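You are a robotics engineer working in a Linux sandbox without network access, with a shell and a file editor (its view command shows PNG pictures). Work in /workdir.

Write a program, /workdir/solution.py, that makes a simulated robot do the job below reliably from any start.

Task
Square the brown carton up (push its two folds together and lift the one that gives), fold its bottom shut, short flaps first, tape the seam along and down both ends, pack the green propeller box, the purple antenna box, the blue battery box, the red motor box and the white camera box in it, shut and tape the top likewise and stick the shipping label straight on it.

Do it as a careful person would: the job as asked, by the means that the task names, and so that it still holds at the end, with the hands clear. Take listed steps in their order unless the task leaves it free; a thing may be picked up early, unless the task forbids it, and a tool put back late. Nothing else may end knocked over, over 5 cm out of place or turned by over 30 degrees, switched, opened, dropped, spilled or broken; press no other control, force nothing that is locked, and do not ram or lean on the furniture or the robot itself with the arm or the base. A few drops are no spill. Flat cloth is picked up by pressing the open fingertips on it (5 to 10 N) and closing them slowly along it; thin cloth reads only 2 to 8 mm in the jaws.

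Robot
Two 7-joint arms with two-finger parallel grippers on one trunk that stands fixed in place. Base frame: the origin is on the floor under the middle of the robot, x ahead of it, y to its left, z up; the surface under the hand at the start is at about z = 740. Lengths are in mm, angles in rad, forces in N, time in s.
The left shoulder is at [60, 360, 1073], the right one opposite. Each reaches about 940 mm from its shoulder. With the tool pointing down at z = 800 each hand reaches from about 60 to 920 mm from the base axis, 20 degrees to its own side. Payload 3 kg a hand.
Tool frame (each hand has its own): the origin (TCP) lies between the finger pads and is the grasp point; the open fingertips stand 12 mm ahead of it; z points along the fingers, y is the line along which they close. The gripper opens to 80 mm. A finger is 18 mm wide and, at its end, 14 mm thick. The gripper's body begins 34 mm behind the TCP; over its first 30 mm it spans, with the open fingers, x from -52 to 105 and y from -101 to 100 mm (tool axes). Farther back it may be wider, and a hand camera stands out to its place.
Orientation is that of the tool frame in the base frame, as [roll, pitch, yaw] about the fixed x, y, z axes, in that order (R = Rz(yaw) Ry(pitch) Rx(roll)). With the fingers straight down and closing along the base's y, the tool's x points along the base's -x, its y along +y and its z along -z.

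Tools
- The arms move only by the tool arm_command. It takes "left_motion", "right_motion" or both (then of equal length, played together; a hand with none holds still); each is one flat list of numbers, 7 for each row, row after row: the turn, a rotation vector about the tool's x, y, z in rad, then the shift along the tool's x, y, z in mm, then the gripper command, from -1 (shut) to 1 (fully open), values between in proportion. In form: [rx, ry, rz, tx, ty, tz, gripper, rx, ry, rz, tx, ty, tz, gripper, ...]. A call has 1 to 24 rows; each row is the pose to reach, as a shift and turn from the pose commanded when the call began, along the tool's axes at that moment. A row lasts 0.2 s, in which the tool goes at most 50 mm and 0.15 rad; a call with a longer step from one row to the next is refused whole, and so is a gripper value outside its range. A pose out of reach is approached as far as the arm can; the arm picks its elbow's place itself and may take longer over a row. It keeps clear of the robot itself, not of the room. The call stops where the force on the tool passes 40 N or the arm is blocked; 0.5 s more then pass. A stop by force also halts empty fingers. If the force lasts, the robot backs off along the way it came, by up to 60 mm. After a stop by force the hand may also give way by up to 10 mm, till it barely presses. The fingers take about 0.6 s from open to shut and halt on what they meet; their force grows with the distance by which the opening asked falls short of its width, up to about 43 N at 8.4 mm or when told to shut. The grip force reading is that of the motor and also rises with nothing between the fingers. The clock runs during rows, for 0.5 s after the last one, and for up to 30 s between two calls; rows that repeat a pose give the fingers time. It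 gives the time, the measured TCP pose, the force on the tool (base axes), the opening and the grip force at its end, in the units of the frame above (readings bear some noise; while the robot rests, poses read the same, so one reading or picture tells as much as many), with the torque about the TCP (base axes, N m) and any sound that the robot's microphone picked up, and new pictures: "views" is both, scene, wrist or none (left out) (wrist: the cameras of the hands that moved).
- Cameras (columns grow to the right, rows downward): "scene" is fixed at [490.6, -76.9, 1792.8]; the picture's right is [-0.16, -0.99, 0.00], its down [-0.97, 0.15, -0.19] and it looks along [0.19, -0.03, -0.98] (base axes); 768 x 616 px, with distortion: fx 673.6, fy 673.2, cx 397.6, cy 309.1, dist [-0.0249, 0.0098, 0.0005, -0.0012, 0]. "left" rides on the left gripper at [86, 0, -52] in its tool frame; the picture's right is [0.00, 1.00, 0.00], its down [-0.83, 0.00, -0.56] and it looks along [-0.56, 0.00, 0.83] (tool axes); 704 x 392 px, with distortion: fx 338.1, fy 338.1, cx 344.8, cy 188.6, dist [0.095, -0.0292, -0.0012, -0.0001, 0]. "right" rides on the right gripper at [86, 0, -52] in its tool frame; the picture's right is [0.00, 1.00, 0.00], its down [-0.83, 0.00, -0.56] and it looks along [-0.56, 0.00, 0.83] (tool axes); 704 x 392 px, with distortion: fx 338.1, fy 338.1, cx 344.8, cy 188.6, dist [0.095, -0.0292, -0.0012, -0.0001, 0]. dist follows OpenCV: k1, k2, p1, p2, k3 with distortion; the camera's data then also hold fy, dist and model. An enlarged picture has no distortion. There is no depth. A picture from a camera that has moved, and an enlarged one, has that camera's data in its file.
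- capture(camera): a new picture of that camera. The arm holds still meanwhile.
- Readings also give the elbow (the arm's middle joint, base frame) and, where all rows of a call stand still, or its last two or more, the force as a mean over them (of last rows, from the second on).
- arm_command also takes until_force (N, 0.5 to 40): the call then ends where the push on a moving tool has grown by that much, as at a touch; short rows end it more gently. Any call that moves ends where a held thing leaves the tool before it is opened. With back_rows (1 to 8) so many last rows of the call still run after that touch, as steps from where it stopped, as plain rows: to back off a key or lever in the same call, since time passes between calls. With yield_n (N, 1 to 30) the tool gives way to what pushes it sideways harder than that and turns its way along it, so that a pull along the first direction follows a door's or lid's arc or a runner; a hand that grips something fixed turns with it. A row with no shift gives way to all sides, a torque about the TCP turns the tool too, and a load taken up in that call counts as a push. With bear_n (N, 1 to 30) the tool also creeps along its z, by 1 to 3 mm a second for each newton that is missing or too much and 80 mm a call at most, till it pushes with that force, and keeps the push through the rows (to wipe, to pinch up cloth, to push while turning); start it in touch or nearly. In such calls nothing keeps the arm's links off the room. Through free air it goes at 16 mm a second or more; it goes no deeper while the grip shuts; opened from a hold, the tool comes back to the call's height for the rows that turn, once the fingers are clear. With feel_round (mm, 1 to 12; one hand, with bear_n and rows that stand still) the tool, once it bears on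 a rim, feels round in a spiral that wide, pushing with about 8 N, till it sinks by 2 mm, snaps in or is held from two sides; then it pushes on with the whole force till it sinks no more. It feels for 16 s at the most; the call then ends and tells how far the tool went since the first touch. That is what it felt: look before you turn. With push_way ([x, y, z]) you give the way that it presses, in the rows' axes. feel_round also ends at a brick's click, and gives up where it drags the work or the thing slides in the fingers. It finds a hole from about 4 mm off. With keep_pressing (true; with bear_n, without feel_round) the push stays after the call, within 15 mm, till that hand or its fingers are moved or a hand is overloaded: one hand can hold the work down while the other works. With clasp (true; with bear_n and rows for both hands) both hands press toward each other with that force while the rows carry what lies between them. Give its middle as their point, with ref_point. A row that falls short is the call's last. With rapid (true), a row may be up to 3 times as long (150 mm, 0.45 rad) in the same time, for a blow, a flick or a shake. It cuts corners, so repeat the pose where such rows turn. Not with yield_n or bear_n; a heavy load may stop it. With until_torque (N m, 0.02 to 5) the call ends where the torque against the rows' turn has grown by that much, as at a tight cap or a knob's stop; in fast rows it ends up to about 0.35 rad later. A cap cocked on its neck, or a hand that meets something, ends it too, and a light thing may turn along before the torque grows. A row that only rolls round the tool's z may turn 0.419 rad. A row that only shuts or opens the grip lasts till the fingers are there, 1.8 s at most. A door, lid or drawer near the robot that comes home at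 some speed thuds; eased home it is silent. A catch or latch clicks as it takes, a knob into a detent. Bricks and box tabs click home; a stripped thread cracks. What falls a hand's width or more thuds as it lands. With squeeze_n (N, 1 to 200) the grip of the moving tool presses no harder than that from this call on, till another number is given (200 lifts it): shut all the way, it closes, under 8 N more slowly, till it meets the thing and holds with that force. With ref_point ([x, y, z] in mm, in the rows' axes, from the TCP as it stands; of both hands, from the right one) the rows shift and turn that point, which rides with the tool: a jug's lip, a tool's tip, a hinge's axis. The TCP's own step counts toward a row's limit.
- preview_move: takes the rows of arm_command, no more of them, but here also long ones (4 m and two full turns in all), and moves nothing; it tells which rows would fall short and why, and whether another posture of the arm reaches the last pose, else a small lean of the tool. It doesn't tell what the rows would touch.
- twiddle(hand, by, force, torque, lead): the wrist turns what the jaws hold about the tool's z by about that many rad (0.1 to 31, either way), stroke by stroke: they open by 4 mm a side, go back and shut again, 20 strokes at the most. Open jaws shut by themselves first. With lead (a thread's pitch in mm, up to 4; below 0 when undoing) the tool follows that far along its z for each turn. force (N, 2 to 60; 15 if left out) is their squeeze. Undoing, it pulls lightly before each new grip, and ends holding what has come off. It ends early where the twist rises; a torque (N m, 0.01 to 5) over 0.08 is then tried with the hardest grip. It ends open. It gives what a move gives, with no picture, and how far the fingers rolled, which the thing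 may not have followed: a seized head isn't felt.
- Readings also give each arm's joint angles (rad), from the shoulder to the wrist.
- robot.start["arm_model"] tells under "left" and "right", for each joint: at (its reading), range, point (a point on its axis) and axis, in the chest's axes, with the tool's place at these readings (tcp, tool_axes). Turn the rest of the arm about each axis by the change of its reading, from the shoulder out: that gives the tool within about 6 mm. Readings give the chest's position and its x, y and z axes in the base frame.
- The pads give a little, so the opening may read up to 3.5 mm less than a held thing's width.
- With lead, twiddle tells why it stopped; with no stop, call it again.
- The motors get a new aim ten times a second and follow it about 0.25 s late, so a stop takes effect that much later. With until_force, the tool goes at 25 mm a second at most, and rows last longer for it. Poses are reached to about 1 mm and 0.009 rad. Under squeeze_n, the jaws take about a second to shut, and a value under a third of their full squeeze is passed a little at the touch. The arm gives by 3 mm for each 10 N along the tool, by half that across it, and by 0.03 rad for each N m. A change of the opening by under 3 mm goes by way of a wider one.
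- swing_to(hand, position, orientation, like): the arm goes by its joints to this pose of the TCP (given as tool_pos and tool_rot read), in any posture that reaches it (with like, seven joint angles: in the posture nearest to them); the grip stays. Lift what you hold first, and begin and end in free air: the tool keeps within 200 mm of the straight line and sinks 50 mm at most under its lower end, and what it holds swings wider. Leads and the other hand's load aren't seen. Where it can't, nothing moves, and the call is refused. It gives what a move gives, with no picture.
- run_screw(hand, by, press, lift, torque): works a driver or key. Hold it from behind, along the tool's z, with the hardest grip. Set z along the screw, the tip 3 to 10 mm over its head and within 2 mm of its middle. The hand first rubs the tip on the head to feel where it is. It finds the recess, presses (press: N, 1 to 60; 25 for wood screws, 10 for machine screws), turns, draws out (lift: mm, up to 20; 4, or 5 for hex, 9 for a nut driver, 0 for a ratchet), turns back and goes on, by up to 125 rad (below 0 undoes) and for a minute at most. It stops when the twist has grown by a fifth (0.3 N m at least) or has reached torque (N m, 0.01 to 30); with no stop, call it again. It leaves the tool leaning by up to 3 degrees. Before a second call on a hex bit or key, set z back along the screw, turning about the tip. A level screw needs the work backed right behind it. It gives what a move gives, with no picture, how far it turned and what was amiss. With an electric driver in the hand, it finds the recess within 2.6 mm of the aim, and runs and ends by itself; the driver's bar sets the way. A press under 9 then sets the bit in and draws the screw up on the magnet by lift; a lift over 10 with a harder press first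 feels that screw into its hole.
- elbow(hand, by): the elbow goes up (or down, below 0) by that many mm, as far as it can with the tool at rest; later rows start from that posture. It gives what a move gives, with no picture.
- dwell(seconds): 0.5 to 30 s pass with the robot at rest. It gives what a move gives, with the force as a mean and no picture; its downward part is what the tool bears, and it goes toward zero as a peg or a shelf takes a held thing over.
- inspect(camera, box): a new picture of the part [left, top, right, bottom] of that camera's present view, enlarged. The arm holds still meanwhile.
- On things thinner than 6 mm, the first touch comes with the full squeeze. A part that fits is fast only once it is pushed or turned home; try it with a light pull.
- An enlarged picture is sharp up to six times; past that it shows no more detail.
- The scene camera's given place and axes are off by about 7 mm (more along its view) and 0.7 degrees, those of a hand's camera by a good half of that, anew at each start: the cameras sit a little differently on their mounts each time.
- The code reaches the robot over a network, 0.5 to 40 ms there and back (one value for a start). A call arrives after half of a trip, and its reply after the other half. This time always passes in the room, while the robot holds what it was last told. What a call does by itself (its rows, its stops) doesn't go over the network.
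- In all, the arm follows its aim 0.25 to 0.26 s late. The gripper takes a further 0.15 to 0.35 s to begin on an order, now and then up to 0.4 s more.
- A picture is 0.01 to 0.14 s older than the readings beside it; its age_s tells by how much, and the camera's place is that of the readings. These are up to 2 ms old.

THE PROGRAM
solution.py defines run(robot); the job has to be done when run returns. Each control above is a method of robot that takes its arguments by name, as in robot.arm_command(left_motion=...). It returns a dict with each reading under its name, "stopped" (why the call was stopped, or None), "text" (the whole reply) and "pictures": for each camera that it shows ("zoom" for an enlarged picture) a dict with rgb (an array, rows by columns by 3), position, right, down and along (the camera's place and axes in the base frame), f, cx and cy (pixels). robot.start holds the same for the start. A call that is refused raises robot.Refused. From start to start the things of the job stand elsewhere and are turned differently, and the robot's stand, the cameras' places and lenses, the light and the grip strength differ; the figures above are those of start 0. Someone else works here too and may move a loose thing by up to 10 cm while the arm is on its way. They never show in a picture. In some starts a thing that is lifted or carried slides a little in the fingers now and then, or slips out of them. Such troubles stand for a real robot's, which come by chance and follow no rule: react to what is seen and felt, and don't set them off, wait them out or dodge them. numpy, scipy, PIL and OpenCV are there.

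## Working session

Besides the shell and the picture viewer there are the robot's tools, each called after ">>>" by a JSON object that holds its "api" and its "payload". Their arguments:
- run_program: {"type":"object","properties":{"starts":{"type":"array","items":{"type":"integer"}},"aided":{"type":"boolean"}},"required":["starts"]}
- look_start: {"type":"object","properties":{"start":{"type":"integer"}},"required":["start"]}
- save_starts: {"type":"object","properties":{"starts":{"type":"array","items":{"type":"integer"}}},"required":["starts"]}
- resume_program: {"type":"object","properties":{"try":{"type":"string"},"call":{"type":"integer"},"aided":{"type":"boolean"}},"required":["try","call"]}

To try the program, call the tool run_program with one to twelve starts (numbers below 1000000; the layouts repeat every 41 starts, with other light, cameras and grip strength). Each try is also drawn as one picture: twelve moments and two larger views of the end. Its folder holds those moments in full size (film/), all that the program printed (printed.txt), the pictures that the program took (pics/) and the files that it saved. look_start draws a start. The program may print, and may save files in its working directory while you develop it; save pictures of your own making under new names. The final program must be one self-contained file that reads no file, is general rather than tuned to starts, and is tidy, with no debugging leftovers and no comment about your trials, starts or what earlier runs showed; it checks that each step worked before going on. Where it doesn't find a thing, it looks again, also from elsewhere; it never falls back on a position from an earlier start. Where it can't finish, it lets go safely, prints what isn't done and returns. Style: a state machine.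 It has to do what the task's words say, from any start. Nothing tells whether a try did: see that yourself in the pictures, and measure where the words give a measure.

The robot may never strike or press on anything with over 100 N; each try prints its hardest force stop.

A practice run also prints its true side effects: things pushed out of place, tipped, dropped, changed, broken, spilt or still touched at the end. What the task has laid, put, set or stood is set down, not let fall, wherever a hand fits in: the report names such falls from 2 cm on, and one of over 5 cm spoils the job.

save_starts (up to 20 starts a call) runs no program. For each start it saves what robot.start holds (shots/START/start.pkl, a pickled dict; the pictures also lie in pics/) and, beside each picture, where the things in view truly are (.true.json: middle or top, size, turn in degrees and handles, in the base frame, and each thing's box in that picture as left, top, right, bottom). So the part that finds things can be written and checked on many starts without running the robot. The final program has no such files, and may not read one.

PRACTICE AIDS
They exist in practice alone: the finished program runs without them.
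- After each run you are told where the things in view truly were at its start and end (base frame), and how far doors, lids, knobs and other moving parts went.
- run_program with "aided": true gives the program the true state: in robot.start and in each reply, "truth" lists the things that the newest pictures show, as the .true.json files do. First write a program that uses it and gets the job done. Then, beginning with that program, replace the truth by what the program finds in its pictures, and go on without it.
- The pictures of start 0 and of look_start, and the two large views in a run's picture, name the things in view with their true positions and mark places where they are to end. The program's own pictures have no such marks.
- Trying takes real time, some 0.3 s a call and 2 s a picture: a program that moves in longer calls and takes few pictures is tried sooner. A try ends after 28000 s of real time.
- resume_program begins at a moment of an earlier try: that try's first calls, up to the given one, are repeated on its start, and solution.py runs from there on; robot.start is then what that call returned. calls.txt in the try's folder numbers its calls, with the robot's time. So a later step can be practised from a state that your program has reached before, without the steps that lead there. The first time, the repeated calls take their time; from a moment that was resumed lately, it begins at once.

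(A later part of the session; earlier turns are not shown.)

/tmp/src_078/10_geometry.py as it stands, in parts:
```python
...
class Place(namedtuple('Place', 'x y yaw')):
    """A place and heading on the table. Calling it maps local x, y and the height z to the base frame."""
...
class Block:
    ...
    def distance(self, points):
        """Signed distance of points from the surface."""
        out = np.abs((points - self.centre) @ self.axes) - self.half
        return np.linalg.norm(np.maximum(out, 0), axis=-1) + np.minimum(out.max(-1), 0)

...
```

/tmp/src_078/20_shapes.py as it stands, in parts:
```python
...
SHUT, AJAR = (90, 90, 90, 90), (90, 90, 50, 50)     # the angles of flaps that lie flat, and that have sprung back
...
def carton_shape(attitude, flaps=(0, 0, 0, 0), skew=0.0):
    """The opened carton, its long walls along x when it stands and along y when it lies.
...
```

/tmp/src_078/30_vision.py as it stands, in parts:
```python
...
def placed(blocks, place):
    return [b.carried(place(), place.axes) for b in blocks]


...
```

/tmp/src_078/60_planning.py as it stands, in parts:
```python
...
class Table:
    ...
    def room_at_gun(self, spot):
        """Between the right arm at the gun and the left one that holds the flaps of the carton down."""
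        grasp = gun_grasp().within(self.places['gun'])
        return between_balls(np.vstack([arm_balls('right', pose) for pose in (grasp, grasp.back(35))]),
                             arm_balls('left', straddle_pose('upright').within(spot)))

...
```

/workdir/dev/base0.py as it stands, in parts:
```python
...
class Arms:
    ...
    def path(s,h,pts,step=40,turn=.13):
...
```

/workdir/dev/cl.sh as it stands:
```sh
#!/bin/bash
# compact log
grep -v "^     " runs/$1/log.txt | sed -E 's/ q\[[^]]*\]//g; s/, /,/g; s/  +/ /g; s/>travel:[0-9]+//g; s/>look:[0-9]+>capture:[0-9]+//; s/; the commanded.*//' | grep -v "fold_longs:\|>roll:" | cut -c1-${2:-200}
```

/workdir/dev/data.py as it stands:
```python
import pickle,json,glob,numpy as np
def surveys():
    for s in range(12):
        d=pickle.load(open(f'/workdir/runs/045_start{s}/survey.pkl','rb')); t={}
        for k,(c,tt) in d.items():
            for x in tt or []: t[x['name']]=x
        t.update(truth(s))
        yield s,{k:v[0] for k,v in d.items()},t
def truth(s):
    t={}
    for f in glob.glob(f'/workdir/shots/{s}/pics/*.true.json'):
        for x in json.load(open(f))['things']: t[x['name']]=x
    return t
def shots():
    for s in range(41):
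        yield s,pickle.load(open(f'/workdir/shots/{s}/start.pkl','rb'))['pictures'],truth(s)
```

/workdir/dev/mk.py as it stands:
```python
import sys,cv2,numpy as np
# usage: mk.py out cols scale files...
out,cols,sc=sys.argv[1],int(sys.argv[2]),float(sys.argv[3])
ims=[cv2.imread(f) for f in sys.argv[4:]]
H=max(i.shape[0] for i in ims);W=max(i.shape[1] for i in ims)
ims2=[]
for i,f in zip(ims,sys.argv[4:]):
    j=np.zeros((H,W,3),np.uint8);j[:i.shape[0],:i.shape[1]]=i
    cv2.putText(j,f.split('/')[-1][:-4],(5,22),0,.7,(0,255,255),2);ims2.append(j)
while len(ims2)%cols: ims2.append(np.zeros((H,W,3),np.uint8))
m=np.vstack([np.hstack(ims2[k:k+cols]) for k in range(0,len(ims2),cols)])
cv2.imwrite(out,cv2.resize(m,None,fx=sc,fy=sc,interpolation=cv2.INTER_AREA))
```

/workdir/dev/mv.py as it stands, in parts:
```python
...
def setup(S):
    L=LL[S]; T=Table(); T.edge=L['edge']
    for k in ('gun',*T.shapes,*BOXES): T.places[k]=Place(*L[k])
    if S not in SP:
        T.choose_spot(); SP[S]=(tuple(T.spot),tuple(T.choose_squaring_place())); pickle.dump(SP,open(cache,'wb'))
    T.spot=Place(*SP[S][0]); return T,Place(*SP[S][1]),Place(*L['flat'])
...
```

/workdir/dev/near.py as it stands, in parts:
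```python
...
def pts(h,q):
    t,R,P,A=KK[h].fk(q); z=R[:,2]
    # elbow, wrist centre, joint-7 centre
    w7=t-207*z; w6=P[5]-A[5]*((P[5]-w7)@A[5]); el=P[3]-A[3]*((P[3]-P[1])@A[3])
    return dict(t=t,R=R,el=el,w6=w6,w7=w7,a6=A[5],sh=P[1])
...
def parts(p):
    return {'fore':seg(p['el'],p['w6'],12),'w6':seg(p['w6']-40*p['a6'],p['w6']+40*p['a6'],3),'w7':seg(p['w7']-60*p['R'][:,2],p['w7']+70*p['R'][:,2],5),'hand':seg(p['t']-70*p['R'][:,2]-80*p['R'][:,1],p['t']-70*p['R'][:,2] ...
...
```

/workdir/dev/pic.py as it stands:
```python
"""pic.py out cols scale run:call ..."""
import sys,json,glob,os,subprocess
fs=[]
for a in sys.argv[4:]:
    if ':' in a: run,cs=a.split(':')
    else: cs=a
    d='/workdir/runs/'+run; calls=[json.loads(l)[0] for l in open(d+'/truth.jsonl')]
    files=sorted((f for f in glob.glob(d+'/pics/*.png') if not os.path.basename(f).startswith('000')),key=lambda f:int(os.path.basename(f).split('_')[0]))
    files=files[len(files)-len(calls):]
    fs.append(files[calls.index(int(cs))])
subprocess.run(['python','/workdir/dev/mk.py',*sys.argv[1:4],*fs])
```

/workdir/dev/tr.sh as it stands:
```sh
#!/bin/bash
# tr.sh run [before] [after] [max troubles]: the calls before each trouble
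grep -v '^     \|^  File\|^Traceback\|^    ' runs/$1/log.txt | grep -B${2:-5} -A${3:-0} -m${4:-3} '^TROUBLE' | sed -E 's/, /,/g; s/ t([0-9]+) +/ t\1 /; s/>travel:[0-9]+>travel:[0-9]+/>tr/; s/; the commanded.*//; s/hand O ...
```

```bash
cd /workdir; bash dev/cl.sh 078_start39 200 | awk '/STATE take_gun/{c++} c>=1' | head -64 | cut -c1-190
```

```text
STATE take_gun call 211 t 394
212 t395 take_gun:2047>reach_for:1733>rise:1277 | (l F[0.0,1.0,12.0]) | R [708.6,-283.1,1109.7] F[0.6,-1.0,-0.3] o7.0
213 t399 take_gun:2047>reach_for:1733 | (l F[0.0,1.0,11.0]) | R [589.5,-616.4,887.2] F[-0.1,0.2,0.1] o60.2
214 t399 capture take_gun:2047>reach_for:1734>find:1723 right
215 t402 take_gun:2051>pick_up:1747 | (l F[0.0,0.0,11.0]) | R [576.1,-558.6,804.3] F[0.5,-0.2,0.0] o60.2
216 t403 take_gun:2051>pick_up:1748 | (l F[-1.0,2.0,12.0]) | R [578.6,-556.4,792.6] F[-0.5,-0.2,-0.3] o60.2
217 t404 take_gun:2051>pick_up:1749 | (l F[-0.0,1.0,13.0]) | R [585.5,-556.7,768.8] F[-0.7,1.1,3.4] o60.2
218 t407 take_gun:2051>pick_up:1751>grip:1266 | (l F[1.0,0.0,12.0]) | R [585.6,-557.1,768.5] F[0.1,1.3,-0.7] o22.1
219 t411 take_gun:2052 | (l F[1.0,-1.0,8.0]) | R [635.8,-366.0,959.2] F[-0.5,-0.4,-1.0] o0.0 STOP stopped in row 16 (right hand): the held thing left the tool
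TROUBLE take_gun Trouble('stopped in row 16 (right hand): the held thing left the tool
220 t412 let_go:1842>withdraw:1828 | (l F[1.0,0.0,8.0]) | R [647.2,-381.7,984.1] F[0.2,0.9,-1.0] o0.0
221 t412 let_go:1842>withdraw:1828 | L [474.3,-198.1,967.9] F[0.0,-0.3,-1.3] o79.6
222 t414 let_go:1842>unload:1835>grip:1266 | R [647.1,-382.1,984.1] F[-0.4,1.0,0.7] o12.0
223 t415 let_go:1842>unload:1835>grip:1266 | L [474.2,-198.0,968.3] F[0.3,-0.9,-0.9] o79.6
224 t416 let_go:1842>rise:1277 | R [646.9,-383.4,1111.5] F[-0.7,0.6,-0.4] o12.0
225 t420 let_go:1842 | R [499.5,-580.0,1108.5] F[0.5,0.2,0.1] o80.1
226 t421 let_go:1842>rise:1277 | L [474.8,-198.6,1109.2] F[0.3,0.5,0.4] o79.6
227 t425 let_go:1842 | L [502.2,482.1,1109.9] F[0.2,0.8,-1.2] o79.6
228 t427 let_go:1842 | R [500.6,-580.5,1110.9] F[1.6,-0.5,0.1] o80.1
STATE fetch_gun call 228 t 427
229 t430 fetch_gun:2129>locate_carton:1690>pictures_from:1656 | L [550.5,16.3,1155.5] F[-0.1,0.9,-0.2] o79.6 | R [551.7,-331.7,1157.2] F[0.7,-0.1,0.9] o80.1
230 t430 capture fetch_gun:2129>locate_carton:1690>pictures_from:1657 left
231 t430 capture fetch_gun:2129>locate_carton:1690>pictures_from:1657 right
 FIT inv [551.1,-156.6,26.9] [86,95,52,50] sk3 ev 0.67 cpu 1 true y-153 t90 mid[550.5,-156.0] bbf=52.1 bw=92.6 fbf=53 lbf=93.8 lw=87.4 rbf=93.1 rw=87.4
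232 t434 fetch_gun:2130>rest:1744 | L [497.3,482.4,1110.1] F[1.1,0.7,0.0] o79.6
233 t434 capture fetch_gun:2131>find:1723 right
 REC gun False [628.3,-543.5,-4.7] 0 err [999.0] cpu 0.3 true ([562.0,-369.0,769.0],-47.0,0)
234 t438 fetch_gun:2131>find:1726>pictures_from:1656 | R [506.4,-543.1,1099.7] F[0.3,-0.3,-0.2] o80.1
235 t438 capture fetch_gun:2131>find:1726>pictures_from:1657 right
 MOVE gun Lie(height=29,slope=0,roll=0,tip=0,release=29) dragged [601.3,-378.4,811.4] [521.3,-411.6,-46.5] cpu 0.5
236 t444 fetch_gun:2135>make:1779>reach_for:1733 | R [601.5,-421.6,932.6] F[0.8,0.1,0.9] o4.5
237 t444 capture fetch_gun:2135>make:1779>reach_for:1734>find:1723 right
238 t446 fetch_gun:2135>make:1783>press_and_slide:1768 | R [602.9,-380.5,824.2] F[1.3,-1.2,-0.5] o4.5
239 t448 fetch_gun:2135>make:1783>press_and_slide:1769>touch:1257 | R [601.8,-379.3,812.6] F[-0.1,-0.6,-0.1] o4.5 STOP stopped in row 6 (right hand): the force on the tool changed by as much
240 t451 fetch_gun:2135>make:1783>press_and_slide:1772>bear:1262 | R [561.8,-420.7,812.5] F[2.8,2.0,11.2] o4.4
241 t452 fetch_gun:2135>make:1783>press_and_slide:1773 | R [558.6,-423.0,837.4] F[0.7,0.1,-1.1] o4.9
242 t453 fetch_gun:2135>make:1792 | R [559.1,-452.5,895.9] F[0.1,0.2,0.6] o79.5
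243 t453 capture fetch_gun:2135>make:1793>find:1723 right
STATE fetch_gun call 243 t 453
244 t455 fetch_gun:2129>locate_carton:1690>pictures_from:1656>rise:1277 | R [558.1,-452.3,1109.8] F[-0.4,-0.2,0.5] o79.5
245 t458 fetch_gun:2129>locate_carton:1690>pictures_from:1656 | L [551.1,19.5,1157.3] F[-0.4,0.0,-0.3] o79.6 | R [552.1,-331.0,1157.7] F[0.4,0.6,-0.3] o79.5
246 t458 capture fetch_gun:2129>locate_carton:1690>pictures_from:1657 left
247 t458 capture fetch_gun:2129>locate_carton:1690>pictures_from:1657 right
 FIT inv [551.0,-156.4,27.1] [90,94,52,50] sk4 ev 0.66 cpu 2 true y-153 t90 mid[550.5,-156.0] bbf=52.1 bw=92.6 fbf=53 lbf=93.8 lw=87.4 rbf=93.1 rw=87.4
248 t463 fetch_gun:2130>rest:1744 | L [499.5,480.1,1112.2] F[0.2,-0.3,0.6] o79.6
249 t463 capture fetch_gun:2131>find:1723 right
 REC gun False [521.3,-411.7,-45.8] 0 err [999.0] cpu 0.3 true ([520.0,-411.0,769.0],-46.0,0)
250 t467 fetch_gun:2131>find:1726>pictures_from:1656 | R [398.7,-411.3,1098.6] F[-0.7,-0.2,0.4] o79.5
251 t467 capture fetch_gun:2131>find:1726>pictures_from:1657 right
 MOVE gun Lie(height=29,slope=0,roll=0,tip=0,release=29) low [480.6,-394.0,769.0] [629.7,-543.3,-5.3] cpu 0.0
252 t471 fetch_gun:2135>make:1779>reach_for:1733 | R [449.9,-362.4,893.7] F[0.0,0.8,0.9] o47.8
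253 t471 capture fetch_gun:2135>make:1779>reach_for:1734>find:1723 right
254 t474 fetch_gun:2135>make:1785>pick_up:1747 | R [471.5,-384.4,798.9] F[-0.5,0.2,0.4] o47.8
255 t475 fetch_gun:2135>make:1785>pick_up:1748 | R [476.1,-387.0,793.9] F[0.9,-0.1,1.0] o47.8
256 t476 fetch_gun:2135>make:1785>pick_up:1749 | R [481.5,-394.2,770.4] F[-0.1,0.0,-0.9] o47.8
257 t478 fetch_gun:2135>make:1785>pick_up:1751>grip:1266 | R [481.6,-393.9,770.8] F[1.1,-1.8,-0.2] o21.9
258 t479 fetch_gun:2135>make:1786 | R [482.0,-393.1,821.4] F[0.7,-0.1,-4.3] o21.9
259 t484 fetch_gun:2135>make:1789 | R [588.4,-557.0,810.1] F[-0.4,0.4,-4.0] o21.9
260 t484 fetch_gun:2135>make:1790>set_down:1760 | R [587.8,-556.5,791.5] F[-0.2,0.3,-3.2] o21.9
261 t486 fetch_gun:2135>make:1790>set_down:1761>touch:1257 | R [588.9,-558.0,770.8] F[-0.3,0.2,-2.2] o21.9 STOP stopped in row 9 (right hand): the force on the tool changed by as much as was
262 t488 fetch_gun:2135>make:1790>set_down:1763>grip:1266 | R [588.9,-558.0,771.0] F[-0.2,0.6,0.9] o47.8
263 t489 fetch_gun:2135>make:1790>set_down:1764 | R [575.1,-556.3,807.9] F[0.0,-0.9,-0.4] o47.8
264 t490 fetch_gun:2135>make:1792 | R [559.5,-552.9,853.9] F[-0.3,-0.3,-0.4] o80.0
265 t490 capture fetch_gun:2135>make:1793>find:1723 right
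```

```bash
cd /workdir; bash dev/cl.sh 078_start39 200 | awk '/^265 /{c++} c>=1' | head -34 | cut -c1-220; grep -E "fold_longs:" runs/078_start39/log.txt | awk '$1>265' | head -12 | sed -E 's/ q\[[^]]*\]//g; s/, /,/g' | cut -c1-260; grep PLAN runs/078_start39/log.txt
```

```text
265 t490 capture fetch_gun:2135>make:1793>find:1723 right
STATE fetch_gun call 265 t 490
266 t492 fetch_gun:2129>locate_carton:1690>pictures_from:1656>rise:1277 | R [559.2,-555.0,1109.6] F[0.5,-0.3,-0.5] o80.0
267 t496 fetch_gun:2129>locate_carton:1690>pictures_from:1656 | L [551.1,17.8,1157.7] F[-0.3,0.1,-0.4] o79.6 | R [552.7,-330.3,1158.8] F[-1.1,-0.7,0.3] o80.0
268 t496 capture fetch_gun:2129>locate_carton:1690>pictures_from:1657 left
269 t496 capture fetch_gun:2129>locate_carton:1690>pictures_from:1657 right
 FIT inv [590.7,-181.9,46.0] [93,94,49,53] sk4 ev 0.58 cpu 5 true y-134 t90 mid[590.5,-181.5] bbf=49.2 bw=92.6 fbf=52.9 lbf=93.8 lw=87.4 rbf=93.1 rw=87.4
270 t504 fetch_gun:2130>rest:1744 | L [497.9,480.2,1109.4] F[0.2,0.2,0.2] o79.6
271 t504 capture fetch_gun:2131>find:1723 right
 REC gun False [628.5,-543.4,-4.7] 0 err [999.0] cpu 0.2 true ([629.0,-544.0,769.0],-5.0,0)
272 t508 fetch_gun:2131>find:1726>pictures_from:1656 | R [505.8,-543.5,1097.1] F[-0.7,0.0,-0.1] o80.0
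273 t508 capture fetch_gun:2131>find:1726>pictures_from:1657 right
STATE fold_longs call 273 t 508
 FIT inv [590.8,-181.8,46.3] [92,96,49,53] sk4 ev 0.59 cpu 3 true y-134 t90 mid[590.5,-181.5] bbf=49.2 bw=92.6 fbf=52.9 lbf=93.8 lw=87.4 rbf=93.1 rw=87.4
TROUBLE fold_longs OutOfReach('the right hand fell 76 mm short')
284 t540 let_go:1842>withdraw:1828 | R [660.9,-263.0,1111.2] F[1.1,-0.2,0.9] o6.6
285 t541 let_go:1842>withdraw:1828 | L [518.1,-1.0,1111.2] F[0.7,0.2,-1.4] o6.5
286 t542 let_go:1842>unload:1835>grip:1266 | R [661.1,-263.4,1111.8] F[0.1,-0.2,-0.4] o11.7
287 t544 let_go:1842>unload:1835>grip:1266 | L [517.8,-1.0,1111.6] F[-0.4,0.3,0.4] o11.6
288 t548 let_go:1842 | R [500.8,-579.8,1111.3] F[0.5,-0.7,-0.7] o79.8
289 t554 let_go:1842 | L [506.5,403.0,1110.2] F[0.4,0.4,-1.1] o79.9
290 t556 let_go:1842 | L [501.7,479.1,1109.5] F[-0.7,0.3,1.2] o79.9
291 t558 let_go:1842 | R [499.9,-580.7,1110.1] F[-0.1,-0.2,-0.3] o79.8
STATE fold_longs call 291 t 558
 FIT inv [591.2,-181.8,46.3] [92,97,49,53] sk4 ev 0.58 cpu 3 true y-134 t90 mid[590.5,-181.5] bbf=49.2 bw=92.6 fbf=52.9 lbf=93.8 lw=87.4 rbf=93.1 rw=87.4
TROUBLE fold_longs OutOfReach('the right hand fell 77 mm short')
302 t590 let_go:1842>withdraw:1828 | R [661.3,-263.3,1112.1] F[-0.1,0.2,0.6] o6.8
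303 t591 let_go:1842>withdraw:1828 | L [519.5,-2.8,1109.8] F[0.1,-0.6,1.0] o7.2
304 t593 let_go:1842>unload:1835>grip:1266 | R [660.8,-263.0,1112.4] F[-0.3,-0.2,0.2] o11.8
305 t594 let_go:1842>unload:1835>grip:1266 | L [519.6,-3.0,1109.7] F[-0.3,-0.2,0.9] o11.9
306 t599 let_go:1842 | R [502.1,-581.0,1111.5] F[0.1,0.5,-1.0] o79.7
307 t604 let_go:1842 | L [503.8,405.0,1110.7] F[0.7,0.2,0.4] o79.5
308 t605 let_go:1842 | L [499.5,482.8,1109.6] F[-0.2,-0.4,0.8] o79.5
309 t607 let_go:1842 | R [499.8,-579.6,1109.1] F[-0.1,0.3,0.4] o79.7
274 t512  fold_longs:2004>locate_carton:1690>pictures_from:1656>travel:1653>travel:1309 | L [593.1,-6.5,1156.5] F[-0.2,-1.5,-0.5] o79.6 | R [592.4,-357.2,1156.7] F[0.6,-0.3,-0.6] o80.0
275 t512 capture fold_longs:2004>locate_carton:1690>pictures_from:1657>look:767>capture:760 left
276 t512 capture fold_longs:2004>locate_carton:1690>pictures_from:1657>look:767>capture:760 right
277 t520  fold_longs:2025>close:2010>travel:1653>travel:1309 | L [544.2,-13.9,1119.8] F[0.3,0.6,0.6] o6.5 | R [655.3,-264.0,1118.8] F[-0.5,1.0,0.7] o6.6
278 t522  fold_longs:2025>close:2010>travel:1653>travel:1309 | L [536.2,-16.2,1091.9] F[-0.2,0.3,0.8] o6.5 | R [684.4,-241.9,1100.1] F[-0.3,0.2,0.2] o6.6 TEXT right hand OOR: row 6 (row 6: joint 1 at its end (1 is at the shoulder); short by 16.0 mm and 0.0 rad
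279 t523  fold_longs:2025>close:2010>travel:1653>travel:1304>rise:1277 | L [536.3,-16.2,1110.5] F[-0.7,0.7,-0.7] o6.5
280 t527 swing_to fold_longs:2025>close:2010>travel:1653>travel:1307>swing:1332 | L [499.7,480.7,1159.8] F[-1.3,0.3,0.4] o6.5
281 t532 swing_to fold_longs:2025>close:2010>travel:1653>travel:1307>swing:1332 | R [500.4,-579.9,1160.4] F[-0.1,-0.2,-0.2] o6.6
282 t537  fold_longs:2025>close:2010>travel:1653>travel:1309 | L [530.5,48.0,1115.8] F[0.3,-0.7,0.0] o6.5 | R [646.4,-289.1,1117.0] F[-0.3,-0.9,-0.8] o6.6
283 t539  fold_longs:2025>close:2010>travel:1653>travel:1309 | L [535.2,-16.8,1091.7] F[-0.5,-0.4,0.0] o6.5 | R [694.5,-239.8,1091.6] F[1.1,-0.1,-0.4] o6.6 TEXT right hand OOR: row 5 (row 5: the arm is stretched; short by 5.0 mm and 0.0 rad)
292 t562  fold_longs:2004>locate_carton:1690>pictures_from:1656>travel:1653>travel:1309 | L [592.8,-7.1,1154.9] F[0.0,0.6,-0.6] o79.9 | R [590.5,-356.4,1157.4] F[-0.5,0.0,-0.4] o79.8
293 t562 capture fold_longs:2004>locate_carton:1690>pictures_from:1657>look:767>capture:760 left
   PLAN edge 292.0 spot [550.0, -155.0, 26.0] sq [480.0, -185.0, 0.0] {'board': [865.0, -354.0, 2.0], 'shirts': [684.0, 295.0, 5.0]}
```

```bash
cd /workdir; python - <<'E'
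import json
for l in open('runs/078_start39/truth.jsonl'):
    r=json.loads(l)
    if 245<r[0]<270: print(r[0],r[1],[(x['name'][13:],x['centre'],x['yaw']) for x in r[2] if x['name'] in('brown carton','brown carton left wall','brown carton right wall')])
E
grep -iE "someone|moved" runs/078_start39/calls.txt runs/078_start39/printed.txt | head; ls runs/078_start39/film; bash dev/tr.sh 078_start39 6 0 1
```

```text
00_0s.png
01_48s.png
02_72s.png
03_104s.png
04_133s.png
05_190s.png
06_236s.png
07_332s.png
08_416s.png
09_587s.png
10_690s.png
11_804s.png
17 t37 clear:1900>make:1778>rest:1744>tr | R [501.1,-581.6,1110.6] F[0.1,-0.3,-1.1] o79.8
18 t39 clear:1900>make:1779>reach_for:1733>tr | L [547.7,45.2,833.0] F[0.5,-0.7,0.1] o60.1
19 t39 capture clear:1900>make:1779>reach_for:1734>find:1723 left
20 t40 clear:1900>make:1785>pick_up:1747 | L [547.1,46.8,797.4] F[-0.6,0.2,0.8] o60.1
21 t41 clear:1900>make:1785>pick_up:1748 | L [546.0,44.7,788.0] F[-0.1,-0.2,-0.5] o60.1
22 t42 clear:1900>make:1785>pick_up:1749 | L [546.7,44.5,776.1] F[-0.7,-0.3,0.4] o60.1 STOP stopped in row 5 (left hand): the force on the tool changed by as much as was asked
TROUBLE clear Trouble('something is in the way of the fingers')Traceback (most recent call last):
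  File "<stdin>", line 4, in <module>
KeyError: 'yaw'
```

```bash
cd /workdir; python - <<'E'
import json
for l in open('runs/078_start39/truth.jsonl'):
    r=json.loads(l)
    if 245<r[0]<270: print(r[0],r[1],[(x['name'][13:],x['centre'],x.get('yaw')) for x in r[2] if x['name'].startswith('brown carton')][:3])
E
python dev/pic.py /tmp/a.png 3 0.7 078_start39:251 078_start39:253 078_start39:265
```

```text
Traceback (most recent call last):
  File "<stdin>", line 4, in <module>
KeyError: 'centre'
```

View /tmp/a.png

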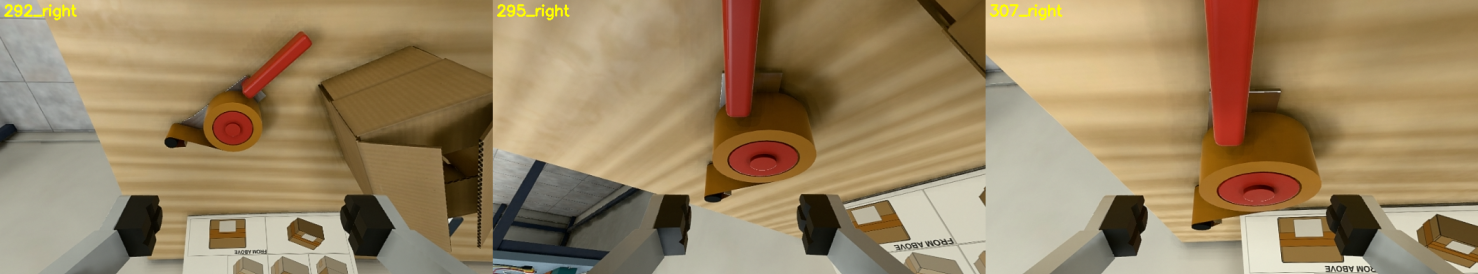

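```bash
cd /workdir; export OMP_NUM_THREADS=1; python - <<'E'
__name__='x'
exec(open('dev/lib.py').read()); 
bl=placed(carton_shape('inverted',AJAR).blocks,Place(551,-156.4,27))
exec(open('dev/near.py').read())
prev=None
for l in open('runs/078_start39/log.txt'):
    m=re.match(r'(\d+) t.*\| R \[.*?q(\[.*?\])',l)
    if m and 244<int(m[1])<268:
        q=np.array(eval(m[2])); p=pts('right',q); P=parts(p)
        print(m[1],q,{k:round(min(b.distance(v).min() for b in bl)) for k,v in P.items()},np.round(p['el']))
E
python - <<'E'
import json
for l in open('/workdir/runs/078_start39/truth.jsonl'):
    r=json.loads(l)
    if 245<r[0]<270: print(r[0],r[1],[(x['name'][13:],x.get('centre'),x.get('yaw')) for x in r[2] if x['name'].startswith('brown carton')][:3])
E
```

```text
245 [-0.   -0.21 -0.04  2.1   0.29  1.28 -1.7 ] {'fore': 421, 'w6': 419, 'w7': 362, 'hand': 286, 'cam': 318} [  75. -363. 1399.]
250 [-0.34 -0.68  0.16  2.62  0.11  1.2  -0.24] {'fore': 409, 'w6': 391, 'w7': 338, 'hand': 241, 'cam': 315} [ -63. -302. 1370.]
252 [-0.96 -0.29  1.08  2.89 -0.09  0.2   1.01] {'fore': 214, 'w6': 196, 'w7': 129, 'hand': 40, 'cam': 108} [  89. -275. 1387.]
254 [-2.3  -0.4   2.31  2.77 -0.31 -0.13  1.2 ] {'fore': 188, 'w6': 175, 'w7': 94, 'hand': 45, 'cam': 96} [ 222. -271. 1342.]
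255 [-2.35 -0.42  2.35  2.75 -0.32 -0.14  1.2 ] {'fore': 184, 'w6': 173, 'w7': 93, 'hand': 49, 'cam': 93} [ 230. -272. 1338.]
256 [-2.46 -0.51  2.45  2.71 -0.33 -0.2   1.21] {'fore': 178, 'w6': 169, 'w7': 94, 'hand': 54, 'cam': 94} [ 256. -269. 1318.]
257 [-2.46 -0.5   2.45  2.71 -0.33 -0.2   1.22] {'fore': 177, 'w6': 168, 'w7': 93, 'hand': 54, 'cam': 90} [ 254. -270. 1320.]
258 [-2.26 -0.32  2.23  2.76 -0.33 -0.04  1.15] {'fore': 192, 'w6': 175, 'w7': 103, 'hand': 57, 'cam': 94} [ 204. -288. 1357.]
259 [-2.28 -1.07  1.97  2.21  1.74  0.85 -1.34] {'fore': 173, 'w6': 202, 'w7': 280, 'hand': 213, 'cam': 270} [ 308. -187. 1197.]
260 [-2.32 -1.09  2.01  2.19  1.78  0.85 -1.36] {'fore': 167, 'w6': 201, 'w7': 283, 'hand': 217, 'cam': 274} [ 317. -194. 1188.]
261 [-2.35 -1.13  2.05  2.16  1.83  0.84 -1.38] {'fore': 156, 'w6': 197, 'w7': 283, 'hand': 219, 'cam': 275} [ 324. -197. 1173.]
262 [-2.35 -1.13  2.05  2.16  1.83  0.84 -1.37] {'fore': 156, 'w6': 197, 'w7': 283, 'hand': 220, 'cam': 275} [ 324. -197. 1173.]
263 [-2.27 -1.05  1.96  2.25  1.76  0.86 -1.36] {'fore': 180, 'w6': 206, 'w7': 281, 'hand': 210, 'cam': 271} [ 305. -187. 1203.]
264 [-2.17 -0.98  1.84  2.33  1.65  0.88 -1.32] {'fore': 207, 'w6': 224, 'w7': 282, 'hand': 203, 'cam': 270} [ 281. -178. 1231.]
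266 [-1.89 -0.89  1.2   2.22  1.1   1.23 -1.01] {'fore': 368, 'w6': 408, 'w7': 426, 'hand': 331, 'cam': 354} [ 204. -169. 1295.]
267 [-1.44 -0.63  1.11  2.04  0.8   1.58 -2.09] {'fore': 414, 'w6': 421, 'w7': 364, 'hand': 288, 'cam': 320} [ 113. -195. 1350.]
246 left [('', [519.0, -86.0, 866.0], -153.0), ('inside', None, -153.0), ('back bottom flap', [569.0, -199.0, 941.0], None)]
247 right [('', [519.0, -86.0, 866.0], -153.0), ('inside', None, -153.0), ('back bottom flap', [569.0, -199.0, 941.0], None)]
249 right [('', [519.0, -86.0, 866.0], -153.0), ('inside', None, -153.0), ('back bottom flap', [569.0, -199.0, 941.0], None)]
251 right [('', [519.0, -86.0, 866.0], -153.0), ('inside', None, -153.0), ('right bottom flap', [490.0, -188.0, 911.0], None)]
253 right [('', [519.0, -86.0, 866.0], -153.0), ('inside', None, -153.0), ('right wall', [455.0, -204.0, 866.0], None)]
265 right [('', [538.0, -125.0, 866.0], -134.0), ('inside', None, -134.0), ('right bottom flap', [544.0, -232.0, 911.0], None)]
268 left [('', [538.0, -125.0, 866.0], -134.0), ('inside', None, -134.0), ('back bottom flap', [623.0, -217.0, 942.0], None)]
269 right [('', [538.0, -125.0, 866.0], -134.0), ('inside', None, -134.0), ('back bottom flap', [623.0, -217.0, 942.0], None)]
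```

```bash
cd /workdir; export OMP_NUM_THREADS=1; python dev/near.py 2>&1 | sed -E 's/np\.[a-z0-9]+//g' | cut -c1-110 | awk '{k=$1" "$3; if(!(k in s)){s[k]=1; print}}' | head -50; python - <<'E'
import sys; sys.path.insert(0,'dev')
from mv import *
out=[]
for S in range(41):
    T,sq,flat=setup(S); g=T.places['gun']
    out.append((round(T.room_at_gun(T.spot)),S,np.round(g).astype(int).tolist(),np.round(T.spot).astype(int).tolist(),round(T.edge),round(T.places['shirts'].y)))
for o in sorted(out)[:22]: print(o)
E
```

```text
071_start15 200 ok [(179, 'w7', 'fore'), (230, 'hand', 'hand'), (254, 'w6', 'fore')] [0.64 0.64 0.4 ] [ 0.09  
071_start28 169 ok [(200, 'w7', 'fore'), (232, 'hand', 'hand'), (268, 'w7', 'hand')] [0.87 0.43 0.04] [ 0.27  
071_start3 169 ok [(115, 'hand', 'w6'), (154, 'hand', 'fore'), (155, 'cam', 'w6')] [0.68 0.69 0.43] [-0.65  0.
071_start33 179 ok [(192, 'hand', 'fore'), (222, 'hand', 'w6'), (225, 'w7', 'fore')] [0.57 0.73 0.57] [-0.36  
071_start35 134 BLOCK [(106, 'hand', 'hand'), (113, 'hand', 'w6'), (144, 'hand', 'fore')] [0.52 0.61 0.61] [-0
071_start35 161 ok [(109, 'hand', 'hand'), (124, 'hand', 'w6'), (156, 'hand', 'fore')] [0.68 0.55 0.39] [-0.32
071_start36 156 ok [(160, 'w7', 'fore'), (205, 'w6', 'fore'), (229, 'fore', 'fore')] [-1.59 -0.86  2.41] [ 0.0
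071_start7 159 ok [(215, 'hand', 'fore'), (232, 'w7', 'fore'), (237, 'w6', 'fore')] [-1.42 -0.9   2.12] [-0.16
072_start17 191 ok [(161, 'hand', 'fore'), (161, 'w7', 'fore'), (232, 'cam', 'fore')] [0.91 0.58 0.15] [-0.07 
073_start35 239 ok [(178, 'hand', 'hand'), (188, 'hand', 'cam'), (195, 'w7', 'fore')] [0.88 0.52 0.17] [ 0.02 
078_start13 138 ok [(151, 'hand', 'w6'), (163, 'hand', 'fore'), (208, 'w7', 'fore')] [-1.35 -0.96  2.  ] [-0.0
078_start15 191 ok [(179, 'hand', 'hand'), (186, 'hand', 'cam'), (198, 'w7', 'fore')] [0.65 0.63 0.39] [ 0.03 
078_start17 180 ok [(173, 'hand', 'fore'), (195, 'w7', 'fore'), (231, 'cam', 'fore')] [0.67 0.67 0.38] [-0.12 
078_start2 166 ok [(177, 'hand', 'hand'), (180, 'hand', 'cam'), (226, 'w7', 'fore')] [-1.32 -0.96  2.  ] [-0.1
078_start25 106 BLOCK [(115, 'hand', 'w6'), (133, 'cam', 'w6'), (155, 'hand', 'fore')] [0.44 0.47 0.49] [-0.06
078_start25 225 ok [(118, 'cam', 'w6'), (120, 'hand', 'w6'), (150, 'cam', 'fore')] [ 1.46  0.53 -0.64] [-0.01 
078_start28 168 ok [(181, 'hand', 'hand'), (189, 'hand', 'cam'), (235, 'w7', 'fore')] [0.27 0.57 0.74] [-0.04 
078_start33 169 ok [(194, 'hand', 'fore'), (226, 'w7', 'fore'), (233, 'hand', 'w6')] [0.67 0.65 0.43] [-0.35  
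078_start35 136 BLOCK [(136, 'hand', 'w6'), (147, 'hand', 'hand'), (173, 'hand', 'fore')] [0.56 0.61 0.53] [-0
078_start39 219 ok [(167, 'hand', 'cam'), (209, 'hand', 'hand'), (214, 'w7', 'fore')] [0.6  0.62 0.44] [-0.05 
078_start7 157 ok [(181, 'hand', 'hand'), (184, 'hand', 'cam'), (227, 'w7', 'fore')] [0.56 0.62 0.46] [-0.11  
(-4, 35, [580, -412, -7], [514, -155, 26], 240, 454)
(17, 25, [620, -342, 1], [550, -80, 30], 290, 448)
(18, 3, [581, -496, -2], [526, -200, 23], 240, 303)
(21, 38, [643, -474, 0], [526, -170, 26], 240, 398)
(26, 4, [608, -436, 11], [550, -155, 26], 240, 448)
(26, 40, [692, -382, -16], [550, -65, 30], 340, 453)
(30, 37, [616, -488, 4], [550, -185, 26], 240, 353)
(36, 24, [654, -495, 7], [538, -185, 26], 290, 354)
(50, 13, [751, -459, -8], [550, -140, 26], 390, 398)
(66, 21, [625, -505, 19], [550, -185, 26], 240, 353)
(74, 19, [649, -535, -1], [550, -170, 26], 290, 298)
(84, 20, [758, -499, 4], [550, -170, 26], 390, 348)
(86, 17, [751, -474, 14], [538, -170, 26], 290, 404)
(88, 39, [628, -542, -6], [550, -155, 26], 290, 298)
(93, 27, [649, -496, -13], [538, -95, 30], 340, 353)
(106, 30, [727, -537, 10], [526, -200, 23], 340, 303)
(109, 33, [687, -532, 24], [526, -200, 23], 240, 353)
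(110, 15, [685, -538, 14], [550, -170, 26], 290, 304)
(115, 5, [722, -464, -4], [550, -65, 30], 378, 396)
(117, 1, [714, -607, -15], [538, -185, 26], 340, 254)
(118, 22, [695, -495, 1], [538, -95, 30], 279, 400)
(118, 31, [673, -495, 11], [526, -110, 30], 273, 412)
```

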